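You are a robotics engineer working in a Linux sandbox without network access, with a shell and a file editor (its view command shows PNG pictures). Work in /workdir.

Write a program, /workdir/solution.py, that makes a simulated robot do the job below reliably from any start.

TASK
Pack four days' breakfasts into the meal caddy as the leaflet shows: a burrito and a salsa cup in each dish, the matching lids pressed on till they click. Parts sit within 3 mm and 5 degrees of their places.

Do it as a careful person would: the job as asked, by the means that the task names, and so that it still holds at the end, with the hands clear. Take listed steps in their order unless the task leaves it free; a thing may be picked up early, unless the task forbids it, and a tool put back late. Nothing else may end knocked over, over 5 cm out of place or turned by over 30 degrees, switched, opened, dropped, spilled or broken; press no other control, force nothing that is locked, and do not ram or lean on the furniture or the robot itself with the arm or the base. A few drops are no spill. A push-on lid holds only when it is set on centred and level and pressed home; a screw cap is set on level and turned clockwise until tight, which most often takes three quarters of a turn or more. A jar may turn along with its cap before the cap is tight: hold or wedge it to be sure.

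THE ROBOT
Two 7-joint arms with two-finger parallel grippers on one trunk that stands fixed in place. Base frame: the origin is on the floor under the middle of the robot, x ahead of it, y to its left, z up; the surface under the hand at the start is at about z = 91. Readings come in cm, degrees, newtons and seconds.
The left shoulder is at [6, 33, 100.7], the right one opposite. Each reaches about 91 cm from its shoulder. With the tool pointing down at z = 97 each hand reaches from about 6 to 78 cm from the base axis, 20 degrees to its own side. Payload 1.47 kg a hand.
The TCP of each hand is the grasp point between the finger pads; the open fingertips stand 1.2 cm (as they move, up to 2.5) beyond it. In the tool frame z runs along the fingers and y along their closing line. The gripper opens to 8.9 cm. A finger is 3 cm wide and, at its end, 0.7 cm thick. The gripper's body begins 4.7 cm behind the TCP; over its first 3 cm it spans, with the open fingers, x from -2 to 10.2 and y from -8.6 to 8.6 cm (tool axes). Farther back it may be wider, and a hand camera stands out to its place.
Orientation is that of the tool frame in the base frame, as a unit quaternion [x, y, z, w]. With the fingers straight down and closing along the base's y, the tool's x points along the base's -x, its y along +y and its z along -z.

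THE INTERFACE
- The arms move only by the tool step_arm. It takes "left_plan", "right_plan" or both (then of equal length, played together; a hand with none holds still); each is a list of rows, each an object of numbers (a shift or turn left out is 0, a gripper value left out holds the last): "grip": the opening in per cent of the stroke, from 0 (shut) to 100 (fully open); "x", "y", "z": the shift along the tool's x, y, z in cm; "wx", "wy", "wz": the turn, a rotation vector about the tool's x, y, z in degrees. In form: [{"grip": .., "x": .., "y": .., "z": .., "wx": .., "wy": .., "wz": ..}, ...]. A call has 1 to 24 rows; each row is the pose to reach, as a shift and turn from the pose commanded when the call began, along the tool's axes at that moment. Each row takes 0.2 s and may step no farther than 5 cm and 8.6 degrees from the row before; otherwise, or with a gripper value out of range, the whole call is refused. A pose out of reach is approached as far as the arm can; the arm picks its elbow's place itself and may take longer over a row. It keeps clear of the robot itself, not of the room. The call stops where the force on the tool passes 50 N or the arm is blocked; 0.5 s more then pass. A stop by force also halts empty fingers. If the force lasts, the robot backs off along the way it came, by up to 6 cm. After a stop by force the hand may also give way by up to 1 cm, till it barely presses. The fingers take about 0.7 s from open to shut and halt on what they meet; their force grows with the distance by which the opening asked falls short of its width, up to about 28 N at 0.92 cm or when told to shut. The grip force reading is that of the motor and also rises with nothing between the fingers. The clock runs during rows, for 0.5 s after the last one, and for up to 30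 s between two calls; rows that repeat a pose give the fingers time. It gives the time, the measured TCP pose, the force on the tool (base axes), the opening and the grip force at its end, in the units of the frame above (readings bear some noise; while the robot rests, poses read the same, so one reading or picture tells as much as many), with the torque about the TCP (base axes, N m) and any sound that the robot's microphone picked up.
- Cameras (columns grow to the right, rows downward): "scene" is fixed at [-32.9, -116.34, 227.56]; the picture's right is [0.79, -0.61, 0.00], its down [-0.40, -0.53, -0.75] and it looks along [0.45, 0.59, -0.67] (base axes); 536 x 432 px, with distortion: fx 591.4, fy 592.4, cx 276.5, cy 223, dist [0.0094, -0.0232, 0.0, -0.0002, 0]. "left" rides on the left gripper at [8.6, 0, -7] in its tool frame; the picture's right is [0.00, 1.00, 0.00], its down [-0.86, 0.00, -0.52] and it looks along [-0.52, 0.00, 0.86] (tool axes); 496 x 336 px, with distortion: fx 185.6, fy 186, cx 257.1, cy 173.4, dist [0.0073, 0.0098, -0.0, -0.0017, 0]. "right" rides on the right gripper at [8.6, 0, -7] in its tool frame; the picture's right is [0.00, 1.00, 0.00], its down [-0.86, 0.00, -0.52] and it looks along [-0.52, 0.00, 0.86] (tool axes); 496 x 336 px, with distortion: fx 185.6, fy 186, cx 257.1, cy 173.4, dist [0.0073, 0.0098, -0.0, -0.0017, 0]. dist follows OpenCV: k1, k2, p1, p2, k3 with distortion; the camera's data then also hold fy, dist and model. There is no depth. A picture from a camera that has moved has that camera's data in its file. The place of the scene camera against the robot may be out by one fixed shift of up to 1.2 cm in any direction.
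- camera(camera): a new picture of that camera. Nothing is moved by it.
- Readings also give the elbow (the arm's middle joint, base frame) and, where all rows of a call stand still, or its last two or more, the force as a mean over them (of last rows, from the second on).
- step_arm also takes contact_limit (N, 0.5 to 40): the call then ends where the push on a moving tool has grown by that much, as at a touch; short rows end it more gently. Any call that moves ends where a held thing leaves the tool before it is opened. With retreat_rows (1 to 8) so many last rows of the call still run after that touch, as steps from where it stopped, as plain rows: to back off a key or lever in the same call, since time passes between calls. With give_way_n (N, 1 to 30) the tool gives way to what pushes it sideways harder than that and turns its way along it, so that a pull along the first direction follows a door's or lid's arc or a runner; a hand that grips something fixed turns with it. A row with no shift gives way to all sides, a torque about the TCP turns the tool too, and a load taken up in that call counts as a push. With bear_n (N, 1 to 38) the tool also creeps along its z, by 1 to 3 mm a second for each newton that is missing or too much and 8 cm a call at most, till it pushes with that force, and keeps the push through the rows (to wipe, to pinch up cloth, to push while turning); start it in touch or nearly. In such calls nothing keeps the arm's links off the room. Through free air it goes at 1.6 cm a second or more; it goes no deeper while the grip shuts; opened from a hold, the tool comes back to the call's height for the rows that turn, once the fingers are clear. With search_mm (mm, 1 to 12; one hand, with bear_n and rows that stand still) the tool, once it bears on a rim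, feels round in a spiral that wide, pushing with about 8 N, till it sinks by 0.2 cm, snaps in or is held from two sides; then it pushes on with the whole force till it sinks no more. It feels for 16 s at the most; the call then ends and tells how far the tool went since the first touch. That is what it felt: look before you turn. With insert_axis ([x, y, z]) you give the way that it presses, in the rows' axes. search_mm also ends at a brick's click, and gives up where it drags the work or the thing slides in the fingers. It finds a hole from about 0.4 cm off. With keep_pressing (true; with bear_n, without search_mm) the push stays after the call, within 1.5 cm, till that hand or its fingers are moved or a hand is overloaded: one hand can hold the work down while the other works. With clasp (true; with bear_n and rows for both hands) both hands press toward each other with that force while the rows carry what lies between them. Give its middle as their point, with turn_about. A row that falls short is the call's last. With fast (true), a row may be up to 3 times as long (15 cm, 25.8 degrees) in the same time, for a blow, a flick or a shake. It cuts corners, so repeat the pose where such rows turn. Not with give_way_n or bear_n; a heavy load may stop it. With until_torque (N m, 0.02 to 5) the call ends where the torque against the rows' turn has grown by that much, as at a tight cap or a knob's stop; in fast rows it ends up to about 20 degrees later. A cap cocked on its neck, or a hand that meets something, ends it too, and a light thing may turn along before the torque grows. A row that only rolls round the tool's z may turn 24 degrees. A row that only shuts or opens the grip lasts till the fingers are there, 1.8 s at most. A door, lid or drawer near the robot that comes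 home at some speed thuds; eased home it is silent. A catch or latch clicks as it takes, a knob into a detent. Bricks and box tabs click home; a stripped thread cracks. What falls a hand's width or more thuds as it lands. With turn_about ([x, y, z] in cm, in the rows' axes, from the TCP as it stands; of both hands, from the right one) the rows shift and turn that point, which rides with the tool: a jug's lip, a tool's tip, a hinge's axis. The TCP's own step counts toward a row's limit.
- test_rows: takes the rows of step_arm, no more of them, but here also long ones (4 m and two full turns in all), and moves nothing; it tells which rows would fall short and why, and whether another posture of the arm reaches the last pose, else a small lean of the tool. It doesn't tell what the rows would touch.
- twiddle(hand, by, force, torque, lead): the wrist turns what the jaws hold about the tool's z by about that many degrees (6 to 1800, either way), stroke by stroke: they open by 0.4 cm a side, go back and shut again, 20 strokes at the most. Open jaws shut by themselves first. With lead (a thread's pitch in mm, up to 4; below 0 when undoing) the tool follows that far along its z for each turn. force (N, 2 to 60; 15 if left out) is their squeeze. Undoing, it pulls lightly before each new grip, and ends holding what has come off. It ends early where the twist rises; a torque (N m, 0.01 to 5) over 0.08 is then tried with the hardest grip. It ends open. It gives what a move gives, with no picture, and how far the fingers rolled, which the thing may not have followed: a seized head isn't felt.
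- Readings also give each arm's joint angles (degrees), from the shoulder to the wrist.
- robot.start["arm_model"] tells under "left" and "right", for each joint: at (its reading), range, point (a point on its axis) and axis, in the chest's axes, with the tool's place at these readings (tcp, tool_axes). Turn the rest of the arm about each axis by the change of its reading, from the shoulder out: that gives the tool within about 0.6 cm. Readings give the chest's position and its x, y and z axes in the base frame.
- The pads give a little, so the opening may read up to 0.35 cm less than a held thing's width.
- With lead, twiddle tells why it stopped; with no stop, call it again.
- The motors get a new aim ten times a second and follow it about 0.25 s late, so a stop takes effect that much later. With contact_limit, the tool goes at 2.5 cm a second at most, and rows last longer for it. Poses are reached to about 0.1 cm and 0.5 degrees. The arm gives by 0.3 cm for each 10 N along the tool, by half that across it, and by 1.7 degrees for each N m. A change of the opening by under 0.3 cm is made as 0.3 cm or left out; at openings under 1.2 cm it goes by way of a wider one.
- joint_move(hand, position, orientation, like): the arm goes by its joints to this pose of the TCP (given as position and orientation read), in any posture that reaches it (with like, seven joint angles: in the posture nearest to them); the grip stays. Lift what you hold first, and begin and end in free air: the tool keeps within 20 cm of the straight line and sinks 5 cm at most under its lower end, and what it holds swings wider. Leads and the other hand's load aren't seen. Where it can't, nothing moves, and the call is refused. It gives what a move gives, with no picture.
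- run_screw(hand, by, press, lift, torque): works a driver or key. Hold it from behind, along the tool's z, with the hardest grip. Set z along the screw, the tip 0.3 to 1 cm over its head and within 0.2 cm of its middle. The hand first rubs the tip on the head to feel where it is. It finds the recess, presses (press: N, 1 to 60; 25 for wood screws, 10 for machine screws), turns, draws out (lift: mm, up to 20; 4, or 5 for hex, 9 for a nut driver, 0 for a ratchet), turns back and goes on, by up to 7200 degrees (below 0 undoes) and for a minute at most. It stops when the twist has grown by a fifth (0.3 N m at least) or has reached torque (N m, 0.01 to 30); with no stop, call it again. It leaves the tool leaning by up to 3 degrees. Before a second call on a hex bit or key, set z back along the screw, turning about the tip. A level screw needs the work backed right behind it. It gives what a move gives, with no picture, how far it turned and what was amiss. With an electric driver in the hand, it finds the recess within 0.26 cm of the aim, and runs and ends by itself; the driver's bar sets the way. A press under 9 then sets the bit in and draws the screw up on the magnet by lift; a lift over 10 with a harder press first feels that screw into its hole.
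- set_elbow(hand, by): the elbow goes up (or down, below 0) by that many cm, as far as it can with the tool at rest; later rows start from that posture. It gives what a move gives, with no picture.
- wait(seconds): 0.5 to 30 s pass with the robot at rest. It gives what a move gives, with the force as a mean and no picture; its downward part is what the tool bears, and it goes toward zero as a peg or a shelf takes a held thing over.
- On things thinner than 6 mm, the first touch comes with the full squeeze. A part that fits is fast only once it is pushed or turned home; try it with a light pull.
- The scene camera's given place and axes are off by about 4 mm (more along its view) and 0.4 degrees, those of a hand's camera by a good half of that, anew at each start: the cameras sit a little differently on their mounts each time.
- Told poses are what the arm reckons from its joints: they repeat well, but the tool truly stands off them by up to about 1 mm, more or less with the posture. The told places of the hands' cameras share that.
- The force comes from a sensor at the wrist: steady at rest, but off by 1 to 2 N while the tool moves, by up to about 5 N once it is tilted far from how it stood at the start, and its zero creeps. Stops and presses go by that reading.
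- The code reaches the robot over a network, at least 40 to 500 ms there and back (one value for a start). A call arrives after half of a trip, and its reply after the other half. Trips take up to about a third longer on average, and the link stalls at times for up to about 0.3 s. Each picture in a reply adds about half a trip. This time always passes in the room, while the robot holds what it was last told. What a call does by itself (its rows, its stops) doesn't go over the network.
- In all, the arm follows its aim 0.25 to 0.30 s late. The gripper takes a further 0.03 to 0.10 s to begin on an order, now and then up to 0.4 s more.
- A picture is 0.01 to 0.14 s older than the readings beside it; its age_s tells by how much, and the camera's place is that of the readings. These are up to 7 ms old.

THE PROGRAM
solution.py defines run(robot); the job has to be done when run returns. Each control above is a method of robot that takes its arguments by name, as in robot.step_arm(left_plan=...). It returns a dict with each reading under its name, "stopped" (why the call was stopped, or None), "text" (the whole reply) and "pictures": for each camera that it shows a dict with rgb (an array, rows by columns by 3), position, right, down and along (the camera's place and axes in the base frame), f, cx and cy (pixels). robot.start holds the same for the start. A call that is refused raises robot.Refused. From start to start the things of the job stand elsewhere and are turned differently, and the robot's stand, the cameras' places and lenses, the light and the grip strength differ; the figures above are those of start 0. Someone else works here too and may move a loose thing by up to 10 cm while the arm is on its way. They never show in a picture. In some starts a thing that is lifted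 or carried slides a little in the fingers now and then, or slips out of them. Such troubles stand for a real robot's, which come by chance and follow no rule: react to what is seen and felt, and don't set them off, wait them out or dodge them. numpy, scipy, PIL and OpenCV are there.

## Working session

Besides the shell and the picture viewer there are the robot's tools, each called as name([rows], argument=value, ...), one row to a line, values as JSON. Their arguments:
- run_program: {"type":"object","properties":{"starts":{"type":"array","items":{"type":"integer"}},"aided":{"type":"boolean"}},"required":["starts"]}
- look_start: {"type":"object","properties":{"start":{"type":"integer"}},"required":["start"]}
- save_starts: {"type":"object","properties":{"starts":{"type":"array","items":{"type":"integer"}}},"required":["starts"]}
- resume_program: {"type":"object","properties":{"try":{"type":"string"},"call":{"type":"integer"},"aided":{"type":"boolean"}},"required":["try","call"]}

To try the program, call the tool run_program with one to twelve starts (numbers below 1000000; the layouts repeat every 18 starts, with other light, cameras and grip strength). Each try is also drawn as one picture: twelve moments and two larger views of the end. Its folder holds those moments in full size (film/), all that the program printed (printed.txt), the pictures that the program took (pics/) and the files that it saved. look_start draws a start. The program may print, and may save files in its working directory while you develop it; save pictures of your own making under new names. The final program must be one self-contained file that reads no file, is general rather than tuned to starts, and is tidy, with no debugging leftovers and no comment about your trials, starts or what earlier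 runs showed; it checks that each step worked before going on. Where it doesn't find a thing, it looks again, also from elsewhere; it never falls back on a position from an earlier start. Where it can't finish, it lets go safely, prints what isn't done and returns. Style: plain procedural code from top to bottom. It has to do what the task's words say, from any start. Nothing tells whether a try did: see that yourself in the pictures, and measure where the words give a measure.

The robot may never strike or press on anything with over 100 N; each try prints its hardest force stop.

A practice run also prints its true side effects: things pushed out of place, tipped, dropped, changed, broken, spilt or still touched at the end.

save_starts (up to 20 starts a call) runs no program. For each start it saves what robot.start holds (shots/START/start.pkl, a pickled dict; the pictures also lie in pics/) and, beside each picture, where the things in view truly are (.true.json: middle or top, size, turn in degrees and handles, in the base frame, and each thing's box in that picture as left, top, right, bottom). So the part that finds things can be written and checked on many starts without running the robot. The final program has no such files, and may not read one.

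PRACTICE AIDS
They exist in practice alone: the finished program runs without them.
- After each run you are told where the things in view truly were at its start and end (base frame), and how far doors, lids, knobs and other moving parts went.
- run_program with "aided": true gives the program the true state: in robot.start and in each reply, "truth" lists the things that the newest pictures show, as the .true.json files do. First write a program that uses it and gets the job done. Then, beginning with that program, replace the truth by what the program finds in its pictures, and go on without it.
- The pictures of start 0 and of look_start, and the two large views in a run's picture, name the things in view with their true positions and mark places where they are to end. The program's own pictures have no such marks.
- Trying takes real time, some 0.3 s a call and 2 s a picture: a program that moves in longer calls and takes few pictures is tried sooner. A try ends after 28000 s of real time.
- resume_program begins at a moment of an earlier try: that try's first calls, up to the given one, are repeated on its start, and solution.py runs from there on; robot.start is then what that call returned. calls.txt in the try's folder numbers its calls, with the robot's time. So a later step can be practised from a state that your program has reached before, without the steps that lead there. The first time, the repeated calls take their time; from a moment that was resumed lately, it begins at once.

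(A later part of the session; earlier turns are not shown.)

```bash
cd /workdir && cat src/d_job.py
```

```text
# ---------------------------------------------------------------- the job

# How far across and along its dish a part may show off its place.
LEEWAY = {"dish": (0.35, 0.35), "burrito": (0.25, 0.25), "cup": (0.22, 0.22), "lid": (0.25, 0.3)}


def name_of(thing):
    return thing["kind"] if thing["day"] is None else DAYS[thing["day"]] + " " + thing["kind"]


def survey():
    """Looks over the counter with both hands, trues up the cameras and finds all the things."""
    views = [make_view(hand, world["reading"]["pictures"][hand]) for hand in SIDE]
    middle = []
    for hand, side in SIDE.items():
        straighten(hand, tool_at((44, 48 * side, COUNTER + 25), 0, 31))
        views.append(snapshot(hand))
    for hand, side in SIDE.items():
        for x, y in ((60, 42), (57, 15)):
            move(hand, [tool_at((x, y * side, COUNTER + 25), 0, 31)], STROKE)
            views.append(snapshot(hand))
        middle.append(views[-1])
    match_readings(views)
    calibrate(views, (0.8, 0.5, 0.3, 0.15))
    for thing in world["things"]:
        find(thing, views)
    calibrate(views, (0.6, 0.4, 0.25, 0.15, 0.1))
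    for thing in world["things"]:
        if thing["lost"]:
            find(thing, views)
    world["leaflet"] = find_leaflet(middle)
    if world["leaflet"] is None or not others():
        raise RuntimeError("the counter doesn't show the things of the job")
    feet = np.vstack([carried(t["pose"], foot_points(t["kind"])) for t in others()])
    world["counter"] = feet[:, :2].min(0), feet[:, :2].max(0)


def hand_for(x, y):
    """The hand that gets over a spot with the least trouble."""
    if abs(y) > 22:
        return "left" if y > 0 else "right"
    return min(SIDE, key=lambda hand: apart(tool_now(hand), frame((x, y, 0))))


def search(thing):
    """Looks for a lost thing from above: first round its last place, then over the whole counter."""
    stations = [(x, y, 24) for x, y in ((46, 0), (46, 45), (64, 45), (62, 0), (64, -45), (46, -45))]
    if thing["pose"] is not None:
        x, y = thing["pose"][:2, 3]
        stations = [(x, y, 14), (x - 5, y + 7, 16), (x + 5, y - 7, 20)] + stations
    views, may_have_fallen = [], thing["day"] is not None
    least_share = 0.74 if may_have_fallen and thing["tries"] < 8 else 0.55
    for x, y, height in stations:
        views = views[-2:] + [look_down_on(hand_for(x, y), x, y, height)]
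        if find(thing, views[-1:], least_share) or may_have_fallen and len(views) > 1 and find_fallen(thing, views):
            take_in(views[-1], thing)
            return
    thing["tries"] += 3
    raise RuntimeError("the " + name_of(thing) + " can't be found")


def is_in_place(thing):
    if thing["lost"] or thing["rolled"]:
        return False
    goal = place_of(thing)
    across, along, up = offset(goal, thing["pose"])[:3]
    turn = abs(wrapped(yaw_of(thing["pose"]) - yaw_of(goal)))
    turn = {"cup": 0, "burrito": min(turn, 180 - turn)}.get(thing["kind"], turn)
    return (norm(np.divide((across, along), LEEWAY[thing["kind"]])) < 1
            and abs(up) < 0.3 and turn < 3.5 and thing["pose"][2, 2] > 0.998)


def viewpoint(thing, plan, tool):
    """Where to hover by the tool's goal; over a dish, so that the camera sees all of its rim."""
    pose = raised(tool, HOVER)
    if plan["spot"] is None and thing["kind"] in ("burrito", "cup"):
        dish = the("dish", thing["day"])["pose"]
        eye = offset(dish, pose @ world["mount"][plan["hand"]])[:2]
        wanted = np.clip(eye - offset(dish, pose)[:2], (-1.5, -8), (1.5, 8))
        pose = shifted(pose, *dish[:2, :2] @ (wanted - eye))
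    return within_reach(plan["hand"], pose, 0.5)


def check_dish(lid, plan):
    """Measures a dish while no lid hides it; False if it no longer holds its breakfast."""
    hand = plan["hand"]
    travel(hand, viewpoint(lid, plan, place_of(lid) @ plan["grip"]), STROKE)
    take_in(snapshot(hand))
    return not the("caddy")["lost"] and all(the(kind, lid["day"])["packed"] for kind in ("dish", "burrito", "cup"))


def pick_up(thing, plan):
    """Takes a thing after a close look; False if the look calls for a new plan."""
    hand, planned = plan["hand"], plan["start"]
    width, squeezes, _ = GRIPS[thing["kind"]]
    thing["pose"] = planned
    travel(hand, raised(planned @ plan["grip"], HOVER), width + 1.6)
    view = snapshot(hand)
    if not follow(thing, view) and doubt(thing, view) > 0.3:
        thing["lost"] = not find(thing, [view]) and (is_level(planned) or doubt(thing, view) > 0.8)
    take_in(view, thing)
    orient(thing, [view])
    change = offset(planned, thing["pose"])
    if thing["lost"] or norm(change[:3]) > 1 or norm(change[3:]) > 6:
        return False
    tool = thing["pose"] @ plan["grip"]
    if not move(hand, [raised(tool, HOVER - 1), tool], opening_for(thing, tool), step=0.5, contact_limit=4):
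        thing["lost"] = True
        raise RuntimeError("the fingers met something on the way down")
    for squeeze in squeezes:
        gap, force = set_gap(hand, width + 0.2, width - squeeze)
        if force > 2.6:
            break
    if gap > width + 0.45 or force < 1:
        thing["lost"] = True
        raise RuntimeError("the fingers didn't close on it")
    _, along, up, pitch, _, _ = offset(tool_now(hand) @ inv(plan["grip"]), thing["pose"])
    world.update({"held": thing, "hand": hand, "clicked": False, "bias": np.eye(4),
                  "in hand": inv(plan["grip"]) @ frame((0, along, up), (pitch, 0, 0))})
    view = snapshot(hand)
    shown = fit_in_fingers(thing, view)
    if shown is not None and is_level(planned) and apart(shown, thing["pose"]) < 0.6:
        world["bias"] = inv(shown) @ view["tool"] @ world["in hand"]
    move(hand, [raised(tool, HOVER)], step=2.5)
    return True


def line_up(thing, plan):
    """Looks at the held thing and its goal from close by; gives the tool's goal."""
    hand, caddy = plan["hand"], the("caddy")
    for _ in range(5):
        if caddy["lost"] and plan["spot"] is None:
            find(caddy, [look_down_on(hand, *caddy["pose"][:2, 3], 22)])
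            continue
        aim = goal_of(thing, plan) @ inv(world["in hand"])
        travel(hand, viewpoint(thing, plan, aim))
        view = snapshot(hand)
        follow_held(thing, view)
        take_in(view, thing)
        tool = goal_of(thing, plan) @ inv(world["in hand"])
        change = offset(aim, tool)
        if norm(change[:3]) < 1 and norm(change[3:]) < 4 and not (caddy["lost"] and plan["spot"] is None):
            return tool
    raise RuntimeError("it can't be lined up with its place")


def lower(thing, plan, tool):
    """Lowers the held thing gently, the fingers staying over a dish's rim; gives how far it fell short."""
    hand, last = plan["hand"], -0.3
    if plan["spot"] is None and thing["kind"] in IN_DISH:
        tips = carried(tool, hand_points(GRIPS[thing["kind"]][0]))[:, 2].min()
        last = max(last, the("dish", thing["day"])["pose"][2, 3] + SIZES["dish"][2] + 0.15 - tips)
    rest = max(last, 0)
    if apart(tool_now(hand), raised(tool, HOVER)) > 1:
        travel(hand, raised(tool, HOVER))
    if move(hand, [raised(tool, HOVER - 1), raised(tool, rest + 1.3)], step=0.5, contact_limit=4):
        move(hand, [raised(tool, rest + 1), raised(tool, last)], step=0.12,
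             contact_limit=4 if thing["kind"] == "dish" else 2.3)
    return tool_now(hand)[2, 3] - tool[2, 3] - rest


def put_down(thing, plan):
    """Sets the held thing in its place, anew if it catches on an edge, and looks how it lies."""
    hand, width = plan["hand"], GRIPS[thing["kind"]][0]
    nudges = ((0, 0), (0, 0), (0, -0.13), (0, 0.13), (0.12, 0), (-0.12, 0), (0, 0))
    for count, nudge in enumerate(nudges, 1):
        tool = shifted(line_up(thing, plan), *goal_of(thing, plan)[:2, :2] @ nudge)
        short = lower(thing, plan, tool)
        seated = short < (0.2 if thing["kind"] in ("dish", "lid") else 0.6)
        if seated or plan["spot"] is not None or count == len(nudges) and short < 1:
            break
        move(hand, [raised(tool, HOVER)])
    else:
        thing["tries"] += 3
        raise RuntimeError("something is in its way")
    world["held"] = None
    set_gap(hand, width + 0.25)
    set_gap(hand, min(opening_for(thing, raised(tool_now(hand), 0.5)), width + 1.2))
    draw_up(hand, tool[2, 3] + HOVER - tool_now(hand)[2, 3])
    travel(hand, viewpoint(thing, plan, tool), STROKE)
    view = snapshot(hand)
    thing["pose"] = levelled(thing, thing["pose"])
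    take_in(view, thing)
    pose, share = fit(thing, thing["pose"], [view], level_slack(0.5, 3), 0.5)
    thing.update({"pose": pose} if share > 0.5 else {"lost": True})


def slide_free(thing):
    """With the fingertips on top, draws a hemmed-in part into the open, and rocks a burrito that may
    have rolled till it lies flat; False if neither is called for."""
    way = way_out(thing)
    rocking = (2, -2, 2, 0) if thing["rolled"] and thing["pose"][2, 3] < COUNTER + 0.35 else ()
    if not way.any() and not rocking:
        return False
    top = FLOORS["dish"] if thing["kind"] == "dish" else SIZES[thing["kind"]][2]
    hand, tool = fingertips_on(thing, top, 1.5, yaw_of(thing["pose"]) + np.array((90, -90)))
    make_way_for(hand)
    travel(hand, raised(tool, HOVER), 1.5)
    move(hand, [raised(tool, 1), raised(tool, -1.5)], step=(0.5, 0.12), contact_limit=3)
    end = shifted(tool_now(hand), *way)
    move(hand, [end] + [end @ frame((0, side, 0)) for side in rocking], step=1.1 if rocking else 0.4, bear_n=4)
    draw_up(hand, HOVER)
    thing.update(pose=shifted(thing["pose"], *way), lost=True, rolled=thing["rolled"] and not rocking)
    return True


def press(lid):
    """Presses on the middle of a lid with the shut fingers; True once it has clicked."""
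    hand, tool = fingertips_on(lid, SIZES["lid"][2], 0, range(-90, 91, 15))
    make_way_for(hand)
    for force in (25, 33):
        if not world["clicked"]:
            travel(hand, raised(tool, 2), 0)
            move(hand, [raised(tool, 0.4), raised(tool, -3.8)], step=(0.6, 0.22), contact_limit=force)
            draw_up(hand, 3)
    if world["clicked"]:
        lid["pose"] = shifted(place_of(lid), z=-0.08)
    return world["clicked"]


def set_aside(hand, thing):
    """Lowers a held thing onto the nearest free spot that the hand can reach, or else where it is."""
    move(hand, [raised(tool_now(hand), max(COUNTER + HOVER - thing["pose"][2, 3], 0))])
    for spot in free_spots(thing):
        spin = frame(turn=(0, 0, yaw_of(thing["pose"]) if thing["kind"] == "cup" else 0))
        tool = spot @ spin @ inv(world["in hand"])
        if (abs(wrist_roll(hand, tool)) < 150 and 2 < spare_reach(hand, raised(tool, HOVER)) < 44
                and clearance(carried(tool, hand_points(6.5)), thing).min() > 0.2):
            travel(hand, raised(tool, HOVER))
            break
    move(hand, [shifted(tool_now(hand), z=COUNTER - 0.5 - thing["pose"][2, 3])], step=0.25, contact_limit=2.5)


def recover():
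    """After a mishap: sets down what is still held, opens the fingers and lifts the hands clear."""
    thing = world["held"]
    if thing:
        attempt(name_of(thing), set_aside, world["hand"], thing)
        thing["lost"], world["held"] = True, None
    for hand in SIDE:
        if tool_now(hand)[2, 3] < COUNTER + 12:
            attempt(hand + " hand", set_gap, hand, min(world["reading"][hand + "_finger_gap"] + 0.9, STROKE))
            attempt(hand + " hand", draw_up, hand, HOVER + 3)
        attempt(hand + " hand", park, hand)


def work_on(thing):
    """One go at a part: find it, move it toward its place, and press it on if it is a lid."""
    for needed in (the("caddy"), thing):
        if needed["lost"]:
            search(needed)
            return
    if not is_in_place(thing) or thing["kind"] == "lid":
        if slide_free(thing):
            return
        plan = choose_plan(thing)
        if thing["kind"] == "lid" and plan["spot"] is None and not check_dish(thing, plan):
            return
        if not pick_up(thing, plan):
            return
        put_down(thing, plan)
    thing["packed"] = is_in_place(thing) and (thing["kind"] != "lid" or press(thing))
    if not waiting(thing["kind"]):
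        middle = the("caddy")["pose"][:2, 3]
        take_in(look_down_on(hand_for(*middle), *middle, 17))


def waiting(kind):
    """The parts of a step that aren't packed yet but can be."""
    earlier = list(STEPS)[:list(STEPS).index(kind)]
    return [t for t in world["things"] if t["kind"] == kind and not t["packed"] and t["tries"] < 14
            and all(the(k, t["day"])["packed"] for k in (earlier if kind == "lid" else earlier[:1]))]


def difficulty(thing):
    """Lost parts come first, then those that lie on others, then the ones begun or easy to grip."""
    if thing["lost"] or the("caddy")["lost"]:
        return -np.inf
    if thing["pose"][2, 3] > COUNTER + 0.8:
        return -thing["pose"][2, 3]
    cost = plans_to(thing, thing["pose"], place_of(thing), True)[0]["cost"]
    return min(cost, 30) + grip_costs(thing, thing["pose"]).min() - 20 * (0 < thing["tries"] < 6)


def pack():
    """Goes through the leaflet's steps, and in each takes the part that is easiest to grip first."""
    while the("caddy")["tries"] < 9 and any(waiting(kind) for kind in STEPS):
        thing = min(next(waiting(kind) for kind in STEPS if waiting(kind)), key=difficulty)
        thing["tries"] += 1
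        if not attempt(name_of(thing), work_on, thing):
            recover()


def run(robot):
    world.clear()
    world.update({"robot": robot, "reading": robot.start, "held": None, "hand": None, "in hand": None,
                  "clicked": False, "grips": {}, "mount": {}, "offsets": {hand: [] for hand in SIDE}})
    world["told mount"] = {h: inv(tool_read(h)) @ camera_pose(robot.start["pictures"][h]) for h in SIDE}
    parts = [new_thing(kind, colour, day) for kind in STEPS for day, colour in enumerate(STEPS[kind])]
    world["things"] = [new_thing("caddy", "white"), new_thing("tray", "red")] + parts
    if attempt("survey", survey):
        pack()
        for hand in SIDE:
            attempt(hand + " hand", park, hand)
    missing = [name_of(part) for part in parts if not part["packed"]]
    print("Not done: " + ", ".join(missing) if missing else "All four breakfasts are packed and their lids clicked.")
```

```bash
cd /workdir && cat src/a_model.py src/c_motion.py | head -c 29000
```

```text
"""Packs four breakfasts into the meal caddy, in the order of the leaflet.

Lengths are in cm and angles in degrees. A pose is a 4 x 4 matrix. The frame of
a thing has its origin on the foot, z up and y along the dishes toward the cup.
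"""
import cv2
import numpy as np
from numpy.linalg import inv, norm
from scipy.linalg import eigh
from scipy.ndimage import gaussian_filter1d, uniform_filter1d
from scipy.spatial.transform import Rotation

COUNTER = 91.0
SIDE = {"left": 1, "right": -1}
STROKE = 8.89
HOVER = 5.0

DAYS = ("MON", "TUE", "WED", "THU")
COLOURS = ("red", "yellow", "green", "blue")
STEPS = {"dish": COLOURS, "burrito": ("cream",) * 4, "cup": ("red", "lime") * 2, "lid": COLOURS}
HUES = {"red": 0, "yellow": 49, "lime": 104, "green": 135, "blue": 224}
SLOTS = (-12.9, -4.3, 4.3, 12.9)
IN_DISH = {"burrito": (0, -2.65, 0.4), "cup": (0, 6.48, 0.4), "lid": (0, 0, 1.68)}
FLOORS = {"tray": 0.4, "caddy": 1.2, "dish": 0.4}

# Half width, half length and height.
SIZES = {"caddy": (19.1, 11.2, 4.5), "tray": (15.6, 7.0, 1.1), "dish": (2.7, 9.2, 2.2),
         "burrito": (2.1, 5.6, 3.6), "cup": (2.2, 2.2, 3.5), "lid": (3.0, 9.5, 3.4)}

# The robot, its newest readings, the cameras' mounts and all that has been seen.
world = {}


# ---------------------------------------------------------------- poses

def frame(place=(0, 0, 0), turn=(0, 0, 0)):
    pose = np.eye(4)
    pose[:3, :3] = Rotation.from_rotvec(turn, degrees=True).as_matrix()
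    pose[:3, 3] = place
    return pose


def shifted(pose, x=0.0, y=0.0, z=0.0):
    return frame((x, y, z)) @ pose


def raised(tools, height):
    """Tool poses drawn up by that much, square to the fingers' closing line."""
    result = tools.copy()
    result[..., :3, 3] += height * ((0, 0, 1) - tools[..., :3, 1] * tools[..., 2:3, 1])
    return result


def carried(pose, points):
    return points @ np.swapaxes(pose[..., :3, :3], -1, -2) + pose[..., None, :3, 3]


def offset(first, second):
    """The shift and turn that lead from one pose to another, in the first one's axes."""
    step = inv(first) @ second
    return np.r_[step[:3, 3], Rotation.from_matrix(step[:3, :3]).as_rotvec(degrees=True)]


def apart(first, second):
    return norm(first[:2, 3] - second[:2, 3])


def yaw_of(pose):
    return np.degrees(np.arctan2(-pose[..., 0, 1], pose[..., 1, 1]))


def is_level(pose):
    return pose[2, 2] > 0.99999


def wrapped(angle):
    return (angle + 180) % 360 - 180


def ramp(value, zero, one):
    return np.clip((value - zero) / (one - zero), 0, 1)


def grid(*axes):
    return np.stack(np.meshgrid(*axes, indexing="ij"), -1).reshape(-1, len(axes)).astype(float)


# ---------------------------------------------------------------- shapes

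def outline(width, length, radius, z, x=0.0, y=0.0):
    """Points round a level rectangle with rounded corners, given by its half sizes."""
    angles = np.radians(np.arange(0, 91, 15) if radius else [0])
    corner = np.c_[width - radius * (1 - np.cos(angles)), length - radius * (1 - np.sin(angles))]
    points = np.vstack([corner * signs for signs in grid((1, -1), (1, -1))])
    return np.c_[points + (x, y), np.full(len(points), z)]


def guides():
    """Middle and half sizes of the top of each rib that guides a dish into the caddy."""
    sides = [(x + a, 0.9 + b, 0.22, 1.6) for x in SLOTS for a in (-3.18, 3.18) for b in (-7, 7)]
    return sides + [(x, 0.9 + b, 2.79, 0.22) for x in SLOTS for b in (-9.72, 9.72)]


def faces(kind, colour):
    """The convex parts of one colour whose outlines show a thing, each with its say in a match."""
    if kind == "caddy":
        labels = [(outline(2.79, 0.86, 0, 1.21, x, -10.06), c, 1) for x, c in zip(SLOTS, COLOURS)]
        return labels + [(outline(w, l, 0, 2.05, x, y), "white", 0.5) for x, y, w, l in guides()]
    if kind == "tray":
        return [(np.r_[outline(15.57, 7.02, 2.55, 1.03), outline(14.55, 6, 2.05, 0)], colour, 1)]
    if kind == "dish":
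        rings = [outline(2.7, 9.2, 0.83, 2.1), outline(2.62, 9.14, 0.83, 0.45), outline(2.4, 8.9, 0.5, 0)]
        return [(np.vstack(rings), colour, 1)]
    if kind == "lid":
        band = np.r_[outline(2.97, 9.49, 1.12, 0.82), outline(2.97, 9.49, 1.12, 0)]
        return [(band, colour, 0.5), (outline(2.12, 1.615, 0, 3.38), "pure " + colour, 1.5)]
    if kind == "cup":
        wall = np.r_[outline(1.53, 1.53, 1.53, 0), outline(2, 2, 2, 3)]
        return [(outline(1.77, 1.77, 1.77, 3.41), colour, 2), (wall, colour, 0)]
    rings = []
    for angle in np.radians((0, 30, 60, 90)):
        ring = outline(1, 1, 1, 0)[:, [0, 2, 1]] * (2.13, 0, 1.74) * (0.48 + 0.52 * np.cos(angle))
        rings += [ring + (0.06, end * (3.92 + 1.53 * np.sin(angle)), 1.82) for end in (1, -1)]
    return [(np.vstack(rings), colour, 1)]


def boxes(kind, to_sight=False):
    """Rows of middle and half sizes: where a thing bars the hand, or else the sight."""
    w, l, h = SIZES[kind]
    if kind == "caddy":
        ribs = [(x, y, 1.6, a, b, 0.45) for x, y, a, b in guides()]
        handles = [(x, 0.8, 4.1, 0.5, 5.8, 0.4) if to_sight else (x, 0.8, 2.3, 0.8, 5.8, 2.2)
                   for x in (-18.5, 18.5)]
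        return np.array(ribs + handles + [(0, 0, 0.55, 18.2, l, 0.55)])
    if kind == "dish" and to_sight or kind == "tray":
        return np.array([(s * (w - 0.13), 0, h / 2, 0.2, l, h / 2) for s in (1, -1)]
                        + [(0, s * (l - 0.13), h / 2, w, 0.2, h / 2) for s in (1, -1)] + [(0, 0, 0.15, w, l, 0.15)])
    if kind == "burrito":
        return np.array([(0, 0, 1.8, w, l - 0.9, 0.9), (0, 0, 1.8, 1.7, l - 0.5, 1.5),
                         (0, 0, 1.8, 1.1, l - 0.9, 1.85), (0, 0, 1.8, 1.1, l, 1.0)])
    if kind == "cup":
        return np.array([(0, 0, 3.25, a, b, 0.25) for a, b in ((2.2, 1), (1.75, 1.75), (1, 2.2))]
                        + [(0, 0, 1.5, 1.6, 1.6, 1.5)])
    return np.array([(0, 0, h / 2, w, l, h / 2)])


def fingertip(gap):
    """How far the fingertips stand beyond the TCP at this opening."""
    return np.sqrt(5.5 ** 2 - (gap / 2 - 0.9) ** 2) - 2.96


def finger_faces(gap):
    end = fingertip(gap) - 0.22
    across = (gap / 2, gap / 2 + 0.7)
    pad = np.r_[grid((-1.44, 1.44), across, [end]), grid((-1.55, 1.55), across, (end - 0.11, end - 3.5))]
    return [(pad * (1, side, 1), "black", 1) for side in (1, -1)]


def hand_boxes(gap):
    end = fingertip(gap)
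    return np.array([(0, s * (gap / 2 + 0.6), end - 2, 1.65, 0.7, 2.1) for s in (1, -1)]
                    + [(0, s * (gap / 2 + 2), end - 6, 1.6, 2.8, 2.6) for s in (1, -1)]
                    + [(0, 0, -8, 3.7, 9, 0.5), (-0.8, 0, -6.5, 1, 9, 3.8)])


def hand_points(gap):
    """Points on the fingers, their links, the camera and the wrist, in the tool's frame."""
    end, y = fingertip(gap), gap / 2
    half = np.vstack([grid((-1.5, -0.5, 0.5, 1.5), (y, y + 0.7), [end]),
                      grid((-1.5, -0.5, 0.5, 1.5), [y + 1.2], (end - 0.7, end - 2.2)),
                      grid((-1.6, 1.6), [y + 2.2], [end - 4]), grid((-1.6, 1.6), [y + 3.3], [end - 5.5]),
                      grid((-2, 2), [y + 4.2], (-4.7, -7.7)), grid((-4, 4), [6.5], (-8, -14)),
                      grid([10.3], (1, 3), [-5.7]), grid((6.7, 11.7), [3], (-8, -10)),
                      grid([-7.2], [3], (-9.5, -13.5)), grid((-5, 5), [5], (-20, -28))])
    return np.r_[half, half * (1, -1, 1)]


def probes(kind, colour):
    """Groups of points of a thing that do (weight above 0) or don't show a colour from above."""
    w, l, h = SIZES[kind]
    if kind == "caddy":
        across = np.array((0, -2.3, 2.3))
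        return [(c, 1.2, grid(x + across, np.array(ys) - 10.06), weight) for x, c in zip(SLOTS, COLOURS)
                for ys, weight in (((0.4, -0.4), 0.25), ((-1.7, -3), -0.25))]
    if kind == "cup":
        circle = outline(1, 1, 1, 0)[::2, :2]
        return [(colour, h, np.r_[circle[:1] * 0, circle * 1.3], 1), (colour, h, circle * 2.15, -1)]
    if kind == "lid":
        band = np.r_[grid((-2.85, 2.85), np.linspace(-8, 8, 8)), grid((-1.5, 0, 1.5), (-9.35, 9.35))]
        return [(colour, h, grid((0, -1.7, 1.7), (1.1, -1.1)), 0.5), (colour, 0.5, band, 0.8),
                (colour, h, grid((-1, 0, 1), (-4.5, -2.4, 2.4, 4.5)), -0.8)]
    along, across = np.linspace(0.8 - l, l - 0.8, 7), np.linspace(0.7 - w, w - 0.7, 3)
    z = 1.9 if kind == "burrito" else h
    return [(colour, z, np.r_[[(0, 0)], grid(across, along)], 1),
            (colour, z, grid((-w - 0.8, w + 0.8), along), -0.5),
            (colour, z, grid(across, (-l - 0.8, l + 0.8)), -0.5)]


def new_thing(kind, colour, day=None):
    return {"kind": kind, "colour": colour, "day": day, "faces": faces(kind, colour), "pose": None,
            "lost": True, "packed": False, "rolled": False, "sense": 0.0, "tries": 0}


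def the(kind, day=None):
    return next(t for t in world["things"] if t["kind"] == kind and t["day"] == day)


def others(*leave_out):
    """The things whose place is known, without the given ones."""
    return [t for t in world["things"] if not t["lost"] and not any(t is o for o in leave_out)]


def place_of(thing):
    """The pose in which the leaflet shows a part."""
    if thing["kind"] == "dish":
        return the("caddy")["pose"] @ frame((SLOTS[thing["day"]], 0.92, FLOORS["caddy"]))
    return the("dish", thing["day"])["pose"] @ frame(IN_DISH[thing["kind"]])


def levelled(thing, pose):
    """That pose, set upright on whatever floor lies under it."""
    z = COUNTER
    for other in others(thing):
        if other["kind"] in FLOORS and SIZES[other["kind"]][0] > SIZES[thing["kind"]][0] - 0.5:
            if (np.abs(offset(other["pose"], pose)[:2]) < SIZES[other["kind"]][:2]).all():
                on_dish = other["kind"] == "dish" and thing["kind"] in IN_DISH
                rise = IN_DISH[thing["kind"]][2] if on_dish else FLOORS[other["kind"]]
                z = max(z, other["pose"][2, 3] + rise)
    return frame((*pose[:2, 3], z), (0, 0, yaw_of(pose)))


# ---------------------------------------------------------------- moving

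def tool_at(place, heading, tilt):
    """The tool pointing down with its camera toward the heading, leant so that the camera rises."""
    return frame(place, (0, 0, heading)) @ frame(turn=(0, -tilt, 0)) @ frame(turn=(180, 0, 0))


def tool_now(hand):
    """The tool's pose as last read, less the steady offset between the readings and the pictures."""
    pose, error = tool_read(hand), np.median(world["offsets"][hand][-12:], 0)
    return frame(pose[:3, 3] - error[:3], -error[3:]) @ shifted(pose, *-pose[:3, 3])


def shoulder(hand):
    return np.array([6, 33 * SIDE[hand], 100.7])


def bearing(hand, tools):
    way = tools[..., :3, 3] - shoulder(hand)
    return np.degrees(np.arctan2(way[..., 1], way[..., 0]))


def wrist_roll(hand, tools):
    """About what the last joint reads with the tool in these poses."""
    return SIDE[hand] * wrapped(yaw_of(tools) + 180 - bearing(hand, tools))


def spare_reach(hand, tools):
    """How much farther the arm could stretch."""
    axis = tools[..., :3, 2]
    way = shoulder(hand) - tools[..., :3, 3] + 24.68 * axis
    along = (way * axis).sum(-1)
    return 64.88 - np.hypot(along, norm(way - along[..., None] * axis, axis=-1) - 7.6)


def within_reach(hand, pose, spare):
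    """That pose, drawn toward the shoulder till the arm has this much reach to spare."""
    while spare_reach(hand, pose) < spare:
        pose = shifted(pose, *0.01 * (shoulder(hand) - pose[:3, 3])[:2])
    return pose


def path_through(hand, stops, step, turn=7.5):
    """Poses from the first stop through the others, with the wrist turning the way it can."""
    poses = []
    for a, b, length in zip(stops, stops[1:], np.broadcast_to(step, len(stops) - 1)):
        swing = bearing(hand, b) - bearing(hand, a) + SIDE[hand] * (wrist_roll(hand, b) - wrist_roll(hand, a))
        lean = offset(frame(turn=(0, 0, swing)) @ a, b)[3:]
        way = b[:3, 3] - a[:3, 3]
        count = int(max(norm(way) / length, np.hypot(swing, norm(lean)) / turn)) + 1
        for share in np.arange(1, count + 1) / count:
            poses.append(frame(turn=(0, 0, swing * share)) @ a @ frame(turn=lean * share))
            poses[-1][:3, 3] = a[:3, 3] + way * share
    return poses


def rows_for(hand, poses, gap=None):
    grip = {} if gap is None else {"grip": float(min(100, 100 * gap / STROKE))}
    steps = [offset(tool_now(hand), pose).tolist() for pose in poses]
    return {hand + "_plan": [dict(zip(("x", "y", "z", "wx", "wy", "wz"), step), **grip) for step in steps]}


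def attempt(label, action, *arguments):
    """Runs an action; prints what went wrong and gives False if it fails."""
    try:
        action(*arguments)
        return True
    except (RuntimeError, world["robot"].Refused) as trouble:
        print(label + ":", trouble)
        return False


def note(hand, reply):
    """Keeps the readings of a reply; raises RuntimeError if the move went wrong."""
    world["reading"], held, stop = reply, world["held"], reply["stopped"] or ""
    world["clicked"] |= "snap" in str(reply.get("heard"))
    if held:
        held["pose"] = tool_now(world["hand"]) @ world["in hand"]
    if "left the tool" in stop and held:
        held["lost"], held["rolled"], world["held"] = True, held["kind"] == "burrito", None
        raise RuntimeError("it slipped out of the fingers")
    if any("out of reach" in key for key in reply):
        raise RuntimeError("the arm fell short")
    if stop and "as much as was asked" not in stop and "left the tool" not in stop:
        raise RuntimeError(stop)


def move(hand, stops, gap=None, step=4.5, **options):
    """Takes the tool through the stops; False if it ends early at a touch."""
    poses = path_through(hand, [tool_now(hand)] + stops, step)
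    for first in range(0, len(poses), 24):
        note(hand, world["robot"].step_arm(**rows_for(hand, poses[first:first + 24], gap), **options))
        if world["reading"]["stopped"]:
            return False
    return True


def draw_up(hand, height):
    """Lifts the empty hand; a first call may end as soon as the fingers come off what they touched."""
    goal = within_reach(hand, raised(tool_now(hand), height), 0.3)
    if not move(hand, [goal]):
        move(hand, [goal])


def set_gap(hand, *gaps):
    """Moves the fingers alone through these openings; gives the one that they reach and their force."""
    note(hand, world["robot"].step_arm(**{hand + "_plan": [{"grip": float(100 * gap / STROKE)} for gap in gaps]}))
    return world["reading"][hand + "_finger_gap"], world["reading"][hand + "_grip_force"]


def in_reach(hand, stops):
    poses = path_through(hand, [tool_now(hand)] + stops, 200, 75)
    return "every row is in reach" in world["robot"].test_rows(**rows_for(hand, poses[:24]))["text"]


def distance_to(thing, points):
    """How far points are from a thing: below 0 inside it, and infinite if they are well away."""
    local = (points - thing["pose"][:3, 3]) @ thing["pose"][:3, :3]
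    near = (np.abs(local) < np.add(SIZES[thing["kind"]], 3)).all(-1)
    rows, distance = boxes(thing["kind"]), np.full(near.shape, np.inf)
    beyond = np.abs(local[near][:, None] - rows[:, :3]) - rows[:, 3:]
    distance[near] = (norm(np.maximum(beyond, 0), axis=2) + np.minimum(beyond.max(2), 0)).min(1)
    return distance


def clearance(points, *leave_out):
    """How far each point is from the counter, the wall, the leaflet and the things."""
    x, y = world["leaflet"]
    up, back = points[..., 2] - COUNTER, points[..., 0] - x
    leaflet = np.maximum(0.5 * up - 0.866 * back - 1, np.abs(points[..., 1] - y) - 24)
    room = np.minimum(np.minimum(up, 18 - back), np.maximum(leaflet, up - 28))
    for thing in others(*leave_out):
        room = np.minimum(room, distance_to(thing, points))
    return room


def foot_points(kind):
    w, l, h = SIZES[kind]
    return grid(np.linspace(-w, w, 3), np.linspace(-l, l, 9), (0, h))


def route(hand, start, end, gap, load=None, in_hand=None):
    """Stops from start to end that keep the hand in reach, and it and its load clear of all else."""
    points = hand_points(gap)
    if load:
        points = np.r_[points, carried(in_hand, foot_points(load["kind"]))]
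    best, best_room = None, -np.inf
    detours = grid((0, 1, 2, 4, 7, 11, 16), (0, 3, 6, 10, 15, 20))
    for up, back in detours[np.argsort(detours @ (3, 1))]:
        stops = [start.copy(), end.copy()]
        for stop in stops:
            stop[0, 3] = min(stop[0, 3], max(start[0, 3], end[0, 3]) - back)
            stop[2, 3] = max(stop[2, 3], min(start[2, 3], end[2, 3]) + up)
        stops = [within_reach(hand, stop, 0.3) for stop in stops]
        poses = np.array(path_through(hand, [start] + stops + [end], 2))
        rooms = clearance(carried(poses, points), load).min(1)
        rooms = np.minimum(rooms, 1.2 + 4 * spare_reach(hand, poses))
        room = rooms.min() - np.maximum(1.2 - rooms, 0).sum() / 20
        if room > best_room + 0.05:
            best, best_room = stops, room
        if best_room > 1.15:
            break
    return [stop for stop, own in zip(best, (start, end)) if not np.allclose(stop, own)] + [end]


def travel(hand, end, gap=None):
    opening = world["reading"][hand + "_finger_gap"] if gap is None else gap
    move(hand, route(hand, tool_now(hand), end, opening, world["held"], world["in hand"]), gap)


def straighten(hand, pose):
    """Goes to a pose in free air by the joints, into a posture with the elbow over the arm's line."""
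    like = [float(-SIDE[hand] * bearing(hand, pose)), -15, 0, 110, 0, 60, float(wrist_roll(hand, pose))]
    try:
        note(hand, world["robot"].joint_move(hand=hand, position=pose[:3, 3].tolist(), like=like,
                                             orientation=Rotation.from_matrix(pose[:3, :3]).as_quat().tolist()))
    except world["robot"].Refused:
        move(hand, [pose])


def park(hand):
    rest = tool_at((44, 48 * SIDE[hand], COUNTER + 25), 0, 31)
    if norm(offset(tool_now(hand), rest)) > 2:
        if attempt(hand + " hand", travel, hand, rest) or tool_now(hand)[2, 3] > COUNTER + 15:
            straighten(hand, rest)
        else:
            raise RuntimeError("the " + hand + " hand can't make way")


def make_way_for(hand):
    park("left" if hand == "right" else "right")


def snapshot(hand):
    return make_view(hand, world["robot"].camera(camera=hand)["pictures"][hand])


def look_down_on(hand, x, y, height):
    """A picture from straight above that spot, or as near to it as the arm safely gets."""
    pose = tool_at((np.clip(x - 4, 32, world["leaflet"][0] - 2), y, COUNTER + height), 0, 31)
    make_way_for(hand)
    travel(hand, within_reach(hand, pose, 4), None if world["held"] else STROKE)
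    return snapshot(hand)


# ---------------------------------------------------------------- planning grips

# The width between the pads, how much less is asked for in turn till they hold, and for each way of
# gripping how high above the foot the fingers end and how far above that they bear.
GRIPS = {"dish": (5.4, [0.5], {0.6: 1.1}), "burrito": (4.24, [0.11, 0.18, 0.35, 0.55, 0.75], {1.1: 0.7, 1.75: 0.3}),
         "cup": (4.38, [0.25, 0.4], {2.15: 1.1}), "lid": (5.4, [0.45], {1.25: 1.1})}
TILTS = (-20, -10, 0, 10, 18, 25, 32, 39, 46, 53)


def grips_for(kind):
    """Tool poses in a thing's frame, as an array by turn about its axis and by style, and the
    styles: tilt along the thing, shift along it, height of the fingers' ends, and lean across it."""
    if kind not in world["grips"]:
        width, _, depths = GRIPS[kind]
        shifts = (0, -2.5, 2.5, -6, 6) if kind in ("dish", "lid") else (0,)
        styles = [(tilt, shift, low, 0) for tilt in TILTS for shift in shifts for low in depths]
        if kind != "cup":
            styles += [(tilt, 0, min(depths), lean) for tilt in (0, 18, 32) for lean in (-13, 13)]
        poses = []
        for tilt, shift, low, lean in styles:
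            pose, slope = tool_at((0, 0, 0), 90, tilt), np.tan(np.radians(max(abs(tilt), 0.01)))
            side = 1 if tilt >= 0 else -1
            ahead = min(depths[low] / slope, 3 * np.hypot(1, slope) - depths[low] * slope)
            corner = (0, shift - side * (ahead - depths[low] * slope) / 2, low)
            pose[:3, 3] = corner - pose[:3, :3] @ (-1.5 * side, 0, fingertip(width))
            pivot = frame((np.sign(lean) * (width / 2 - 0.8), 0, low))
            poses.append(pivot @ frame(turn=(0, lean, 0)) @ inv(pivot) @ pose)
        spins = np.array([frame(turn=(0, 0, a)) for a in range(0, 360, 15 if kind == "cup" else 180)])
        world["grips"][kind] = spins[:, None] @ np.array(poses), np.array(styles)
    return world["grips"][kind]


def opening_for(thing, tool):
    """The widest useful opening at which the fingers fit in beside the thing."""
    for margin in (1.6, 1.2, 0.9):
        gap = GRIPS[thing["kind"]][0] + margin
        if clearance(carried(tool, hand_points(gap)), thing).min() > 0.25 * margin:
            return gap
    return GRIPS[thing["kind"]][0] + 0.6


def grip_costs(thing, pose, in_caddy=False, with_room=True):
    """How awkward each grip is with the thing in this pose, by hand, turn and style."""
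    grips, styles = grips_for(thing["kind"])
    tilt, shift, low, lean = styles.T
    tools = pose @ grips
    if in_caddy and thing["kind"] == "burrito":
        tools[..., 2, 3] += 2.2 - low
    slant = np.degrees(np.arccos(np.clip(-tools[..., 2, 2], -1, 1)))
    cost = (slant / 22) ** 2 + (tilt < 0) + np.abs(shift) + 12 * (low - low.min())
    cost = cost + 10 * np.abs(tools[..., 2, 1]) + np.where(lean != 0, np.inf if in_caddy else 9, 0)
    if with_room:
        room = clearance(carried(tools, hand_points(GRIPS[thing["kind"]][0] + 0.6)), thing).min(-1)
        cost = cost + 12 * ramp(room, 0.35, -0.15) + 300 * ramp(room, -0.15, -2)
    costs = []
    for hand in SIDE:
        spare, roll = spare_reach(hand, raised(tools, HOVER + 1)), np.abs(wrist_roll(hand, tools))
        costs.append(cost + 4 * ramp(spare, 3.5, 0.7) + 4 * ramp(spare, 40, 48) + roll / 150
                     + 5 * ramp(roll, 148, 168) + np.where((spare < 0.7) | (spare > 48) | (roll > 168), np.inf, 0))
    return np.array(costs)


def plans_to(thing, start, goal, in_caddy, with_room=True):
    """Ways of taking a thing from start to goal in one go, the easiest first; varied after failures."""
    grips = grips_for(thing["kind"])[0]
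    taking, putting = grip_costs(thing, start, False, with_room), grip_costs(thing, goal, in_caddy, with_room)
    taking += 2 * max(thing["tries"] - 4, 0) * np.random.default_rng(thing["tries"]).random(taking.shape)
    cost = taking[:, :, None] + putting[:, None]
    if thing["kind"] != "cup":
        cost[:, (0, 1), (1, 0)] += 9 if thing["kind"] == "burrito" else np.inf
    plans = []
    for hand, take, put, style in zip(*np.unravel_index(np.argsort(cost, None)[:10], cost.shape)):
        grip = grips[0 if thing["kind"] == "cup" else take, style]
        plans.append({"cost": cost[hand, take, put, style], "hand": list(SIDE)[hand], "grip": grip,
                      "start": start @ grips[take, style] @ inv(grip), "spin": grips[put, style] @ inv(grip),
                      "spot": None if in_caddy else goal})
    return plans


def on_counter(feet):
    low, high = world["counter"]
    return ((feet[..., :2] > low - 2) & (feet[..., :2] < high + 2)).all((-2, -1))


def free_spots(thing):
    """Poses on the bare counter with room round them, the nearest to the thing first."""
    yaws = [0] if thing["kind"] == "cup" else range(0, 360, 30)
    low, high = world["counter"]
    cells = grid(np.arange(low[0] + 3, high[0], 3), np.arange(low[1] + 3, high[1], 3))
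    spots = np.array([frame((x, y, COUNTER), (0, 0, yaw)) for x, y in cells for yaw in yaws])
    feet = carried(spots, foot_points(thing["kind"])[::2] * (1.5, 1.05, 0) + (0, 0, 1))
    spots = spots[on_counter(feet) & (clearance(feet, thing).min(-1) > 0.9)]
    return sorted(spots, key=lambda spot: apart(spot, thing["pose"]))


def plans_by_way_of_counter(thing):
    """Plans for setting a thing down where a second grip can take it to its place."""
    def legs(spot, with_room):
        first = plans_to(thing, thing["pose"], spot, False, with_room)[0]
        second = plans_to(thing, spot, place_of(thing), True, with_room)[0]
        detour = apart(spot, thing["pose"]) + apart(spot, place_of(thing))
        return {**first, "cost": first["cost"] + second["cost"] + detour / 30 + 12}

    spots = sorted(free_spots(thing), key=lambda spot: legs(spot, False)["cost"])
    return [legs(spot, True) for spot in spots[:25]]


def goal_of(thing, plan):
    return (place_of(thing) if plan["spot"] is None else plan["spot"]) @ plan["spin"]


def choose_plan(thing):
    """The easiest plan that the arm says it can follow."""
    plans = [] if thing["rolled"] else plans_to(thing, thing["pose"], place_of(thing), True)
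    for second_round in (False, True):
        if second_round or plans and plans[0]["cost"] > 14:
            plans = sorted(plans[:10] + plans_by_way_of_counter(thing), key=lambda plan: plan["cost"])
        for plan in (p for p in plans[:14] if p["cost"] < 100):
            hand, gap = plan["hand"], GRIPS[thing["kind"]][0]
            take, put = plan["start"] @ plan["grip"], goal_of(thing, plan) @ plan["grip"]
            above = raised(take, HOVER)
            make_way_for(hand)
            if in_reach(hand, route(hand, tool_now(hand), above, gap) + [take]
                        + route(hand, above, raised(put, HOVER), gap, thing, inv(plan["grip"])) + [put]):
                return plan
            park(hand)
    raise RuntimeError("no grip can reach it")


def fingertips_on(thing, height, gap, headings):
    """The hand and tool pose that best set the fingertips on a thing's middle, at that height."""
    choices, half = [], SIZES[thing["kind"]][2] / 2
    for heading, tilt in grid(headings, (0, 15, 25, 35, 45, 52)):
        tool = tool_at(thing["pose"][:3] @ (0, 0, half, 1) + (0, 0, height - half), heading, tilt)
        tool = tool @ frame((1.5 * (tilt > 0), 0, -fingertip(gap)))
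        room = clearance(carried(tool, hand_points(gap)), thing).min()
        for hand in SIDE:
            cost = (tilt / 22) ** 2 + norm(offset(tool_now(hand), tool)) / 20
            cost += 50 * (room < -0.2 or abs(wrist_roll(hand, tool)) > 155)
            choices.append((cost + 3 * max(3.5 - spare_reach(hand, raised(tool, 3)), 0), hand, tool))
    return min(choices, key=lambda choice: choice[0])[1:]


def way_out(thing):
    """The level shift that best frees a part with no room for the fingers or for lifting, if any."""
    start, height = thing["pose"], SIZES[thing["kind"]][2]
    girth = foot_points(thing["kind"])[::2] * (0.75 if thing["kind"] == "cup" else 1) + (0, 0, height / 2)

    def awkwardness(pose):
        at_handle = distance_to(the("caddy"), carried(shifted(pose, z=4.2 - height / 2), girth)).min() < 0.1
        return grip_costs(thing, pose).min() + 30 * at_handle

    best, best_cost = np.zeros(3), awkwardness(start) - 6
    if best_cost < 10:
        return best
    may_roll_off = thing["kind"] == "burrito" and start[2, 3] > COUNTER + 1
    for length, angle in grid((2.5, 5, 8), range(0, 360, 180 if may_roll_off else 45)):
        way = frame(turn=(0, 0, yaw_of(start) + angle))[:3, 1] * length
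        swept = carried(start, girth) + np.linspace(0, 1, 7)[:, None, None] * way
        rooms = clearance(swept, thing).min(1)
        if on_counter(swept[-1]) and rooms.min() > min(rooms[0], 0.3) - 0.15:
            cost = awkwardness(shifted(start, *way)) + length - min(rooms[-1], 1)
            if cost < best_cost:
                best, best_cost = way, cost
    return best
```

```bash
cd /workdir && cat src/a_model.py src/c_motion.py | tail -c +29001
```

```text
(no output)
```

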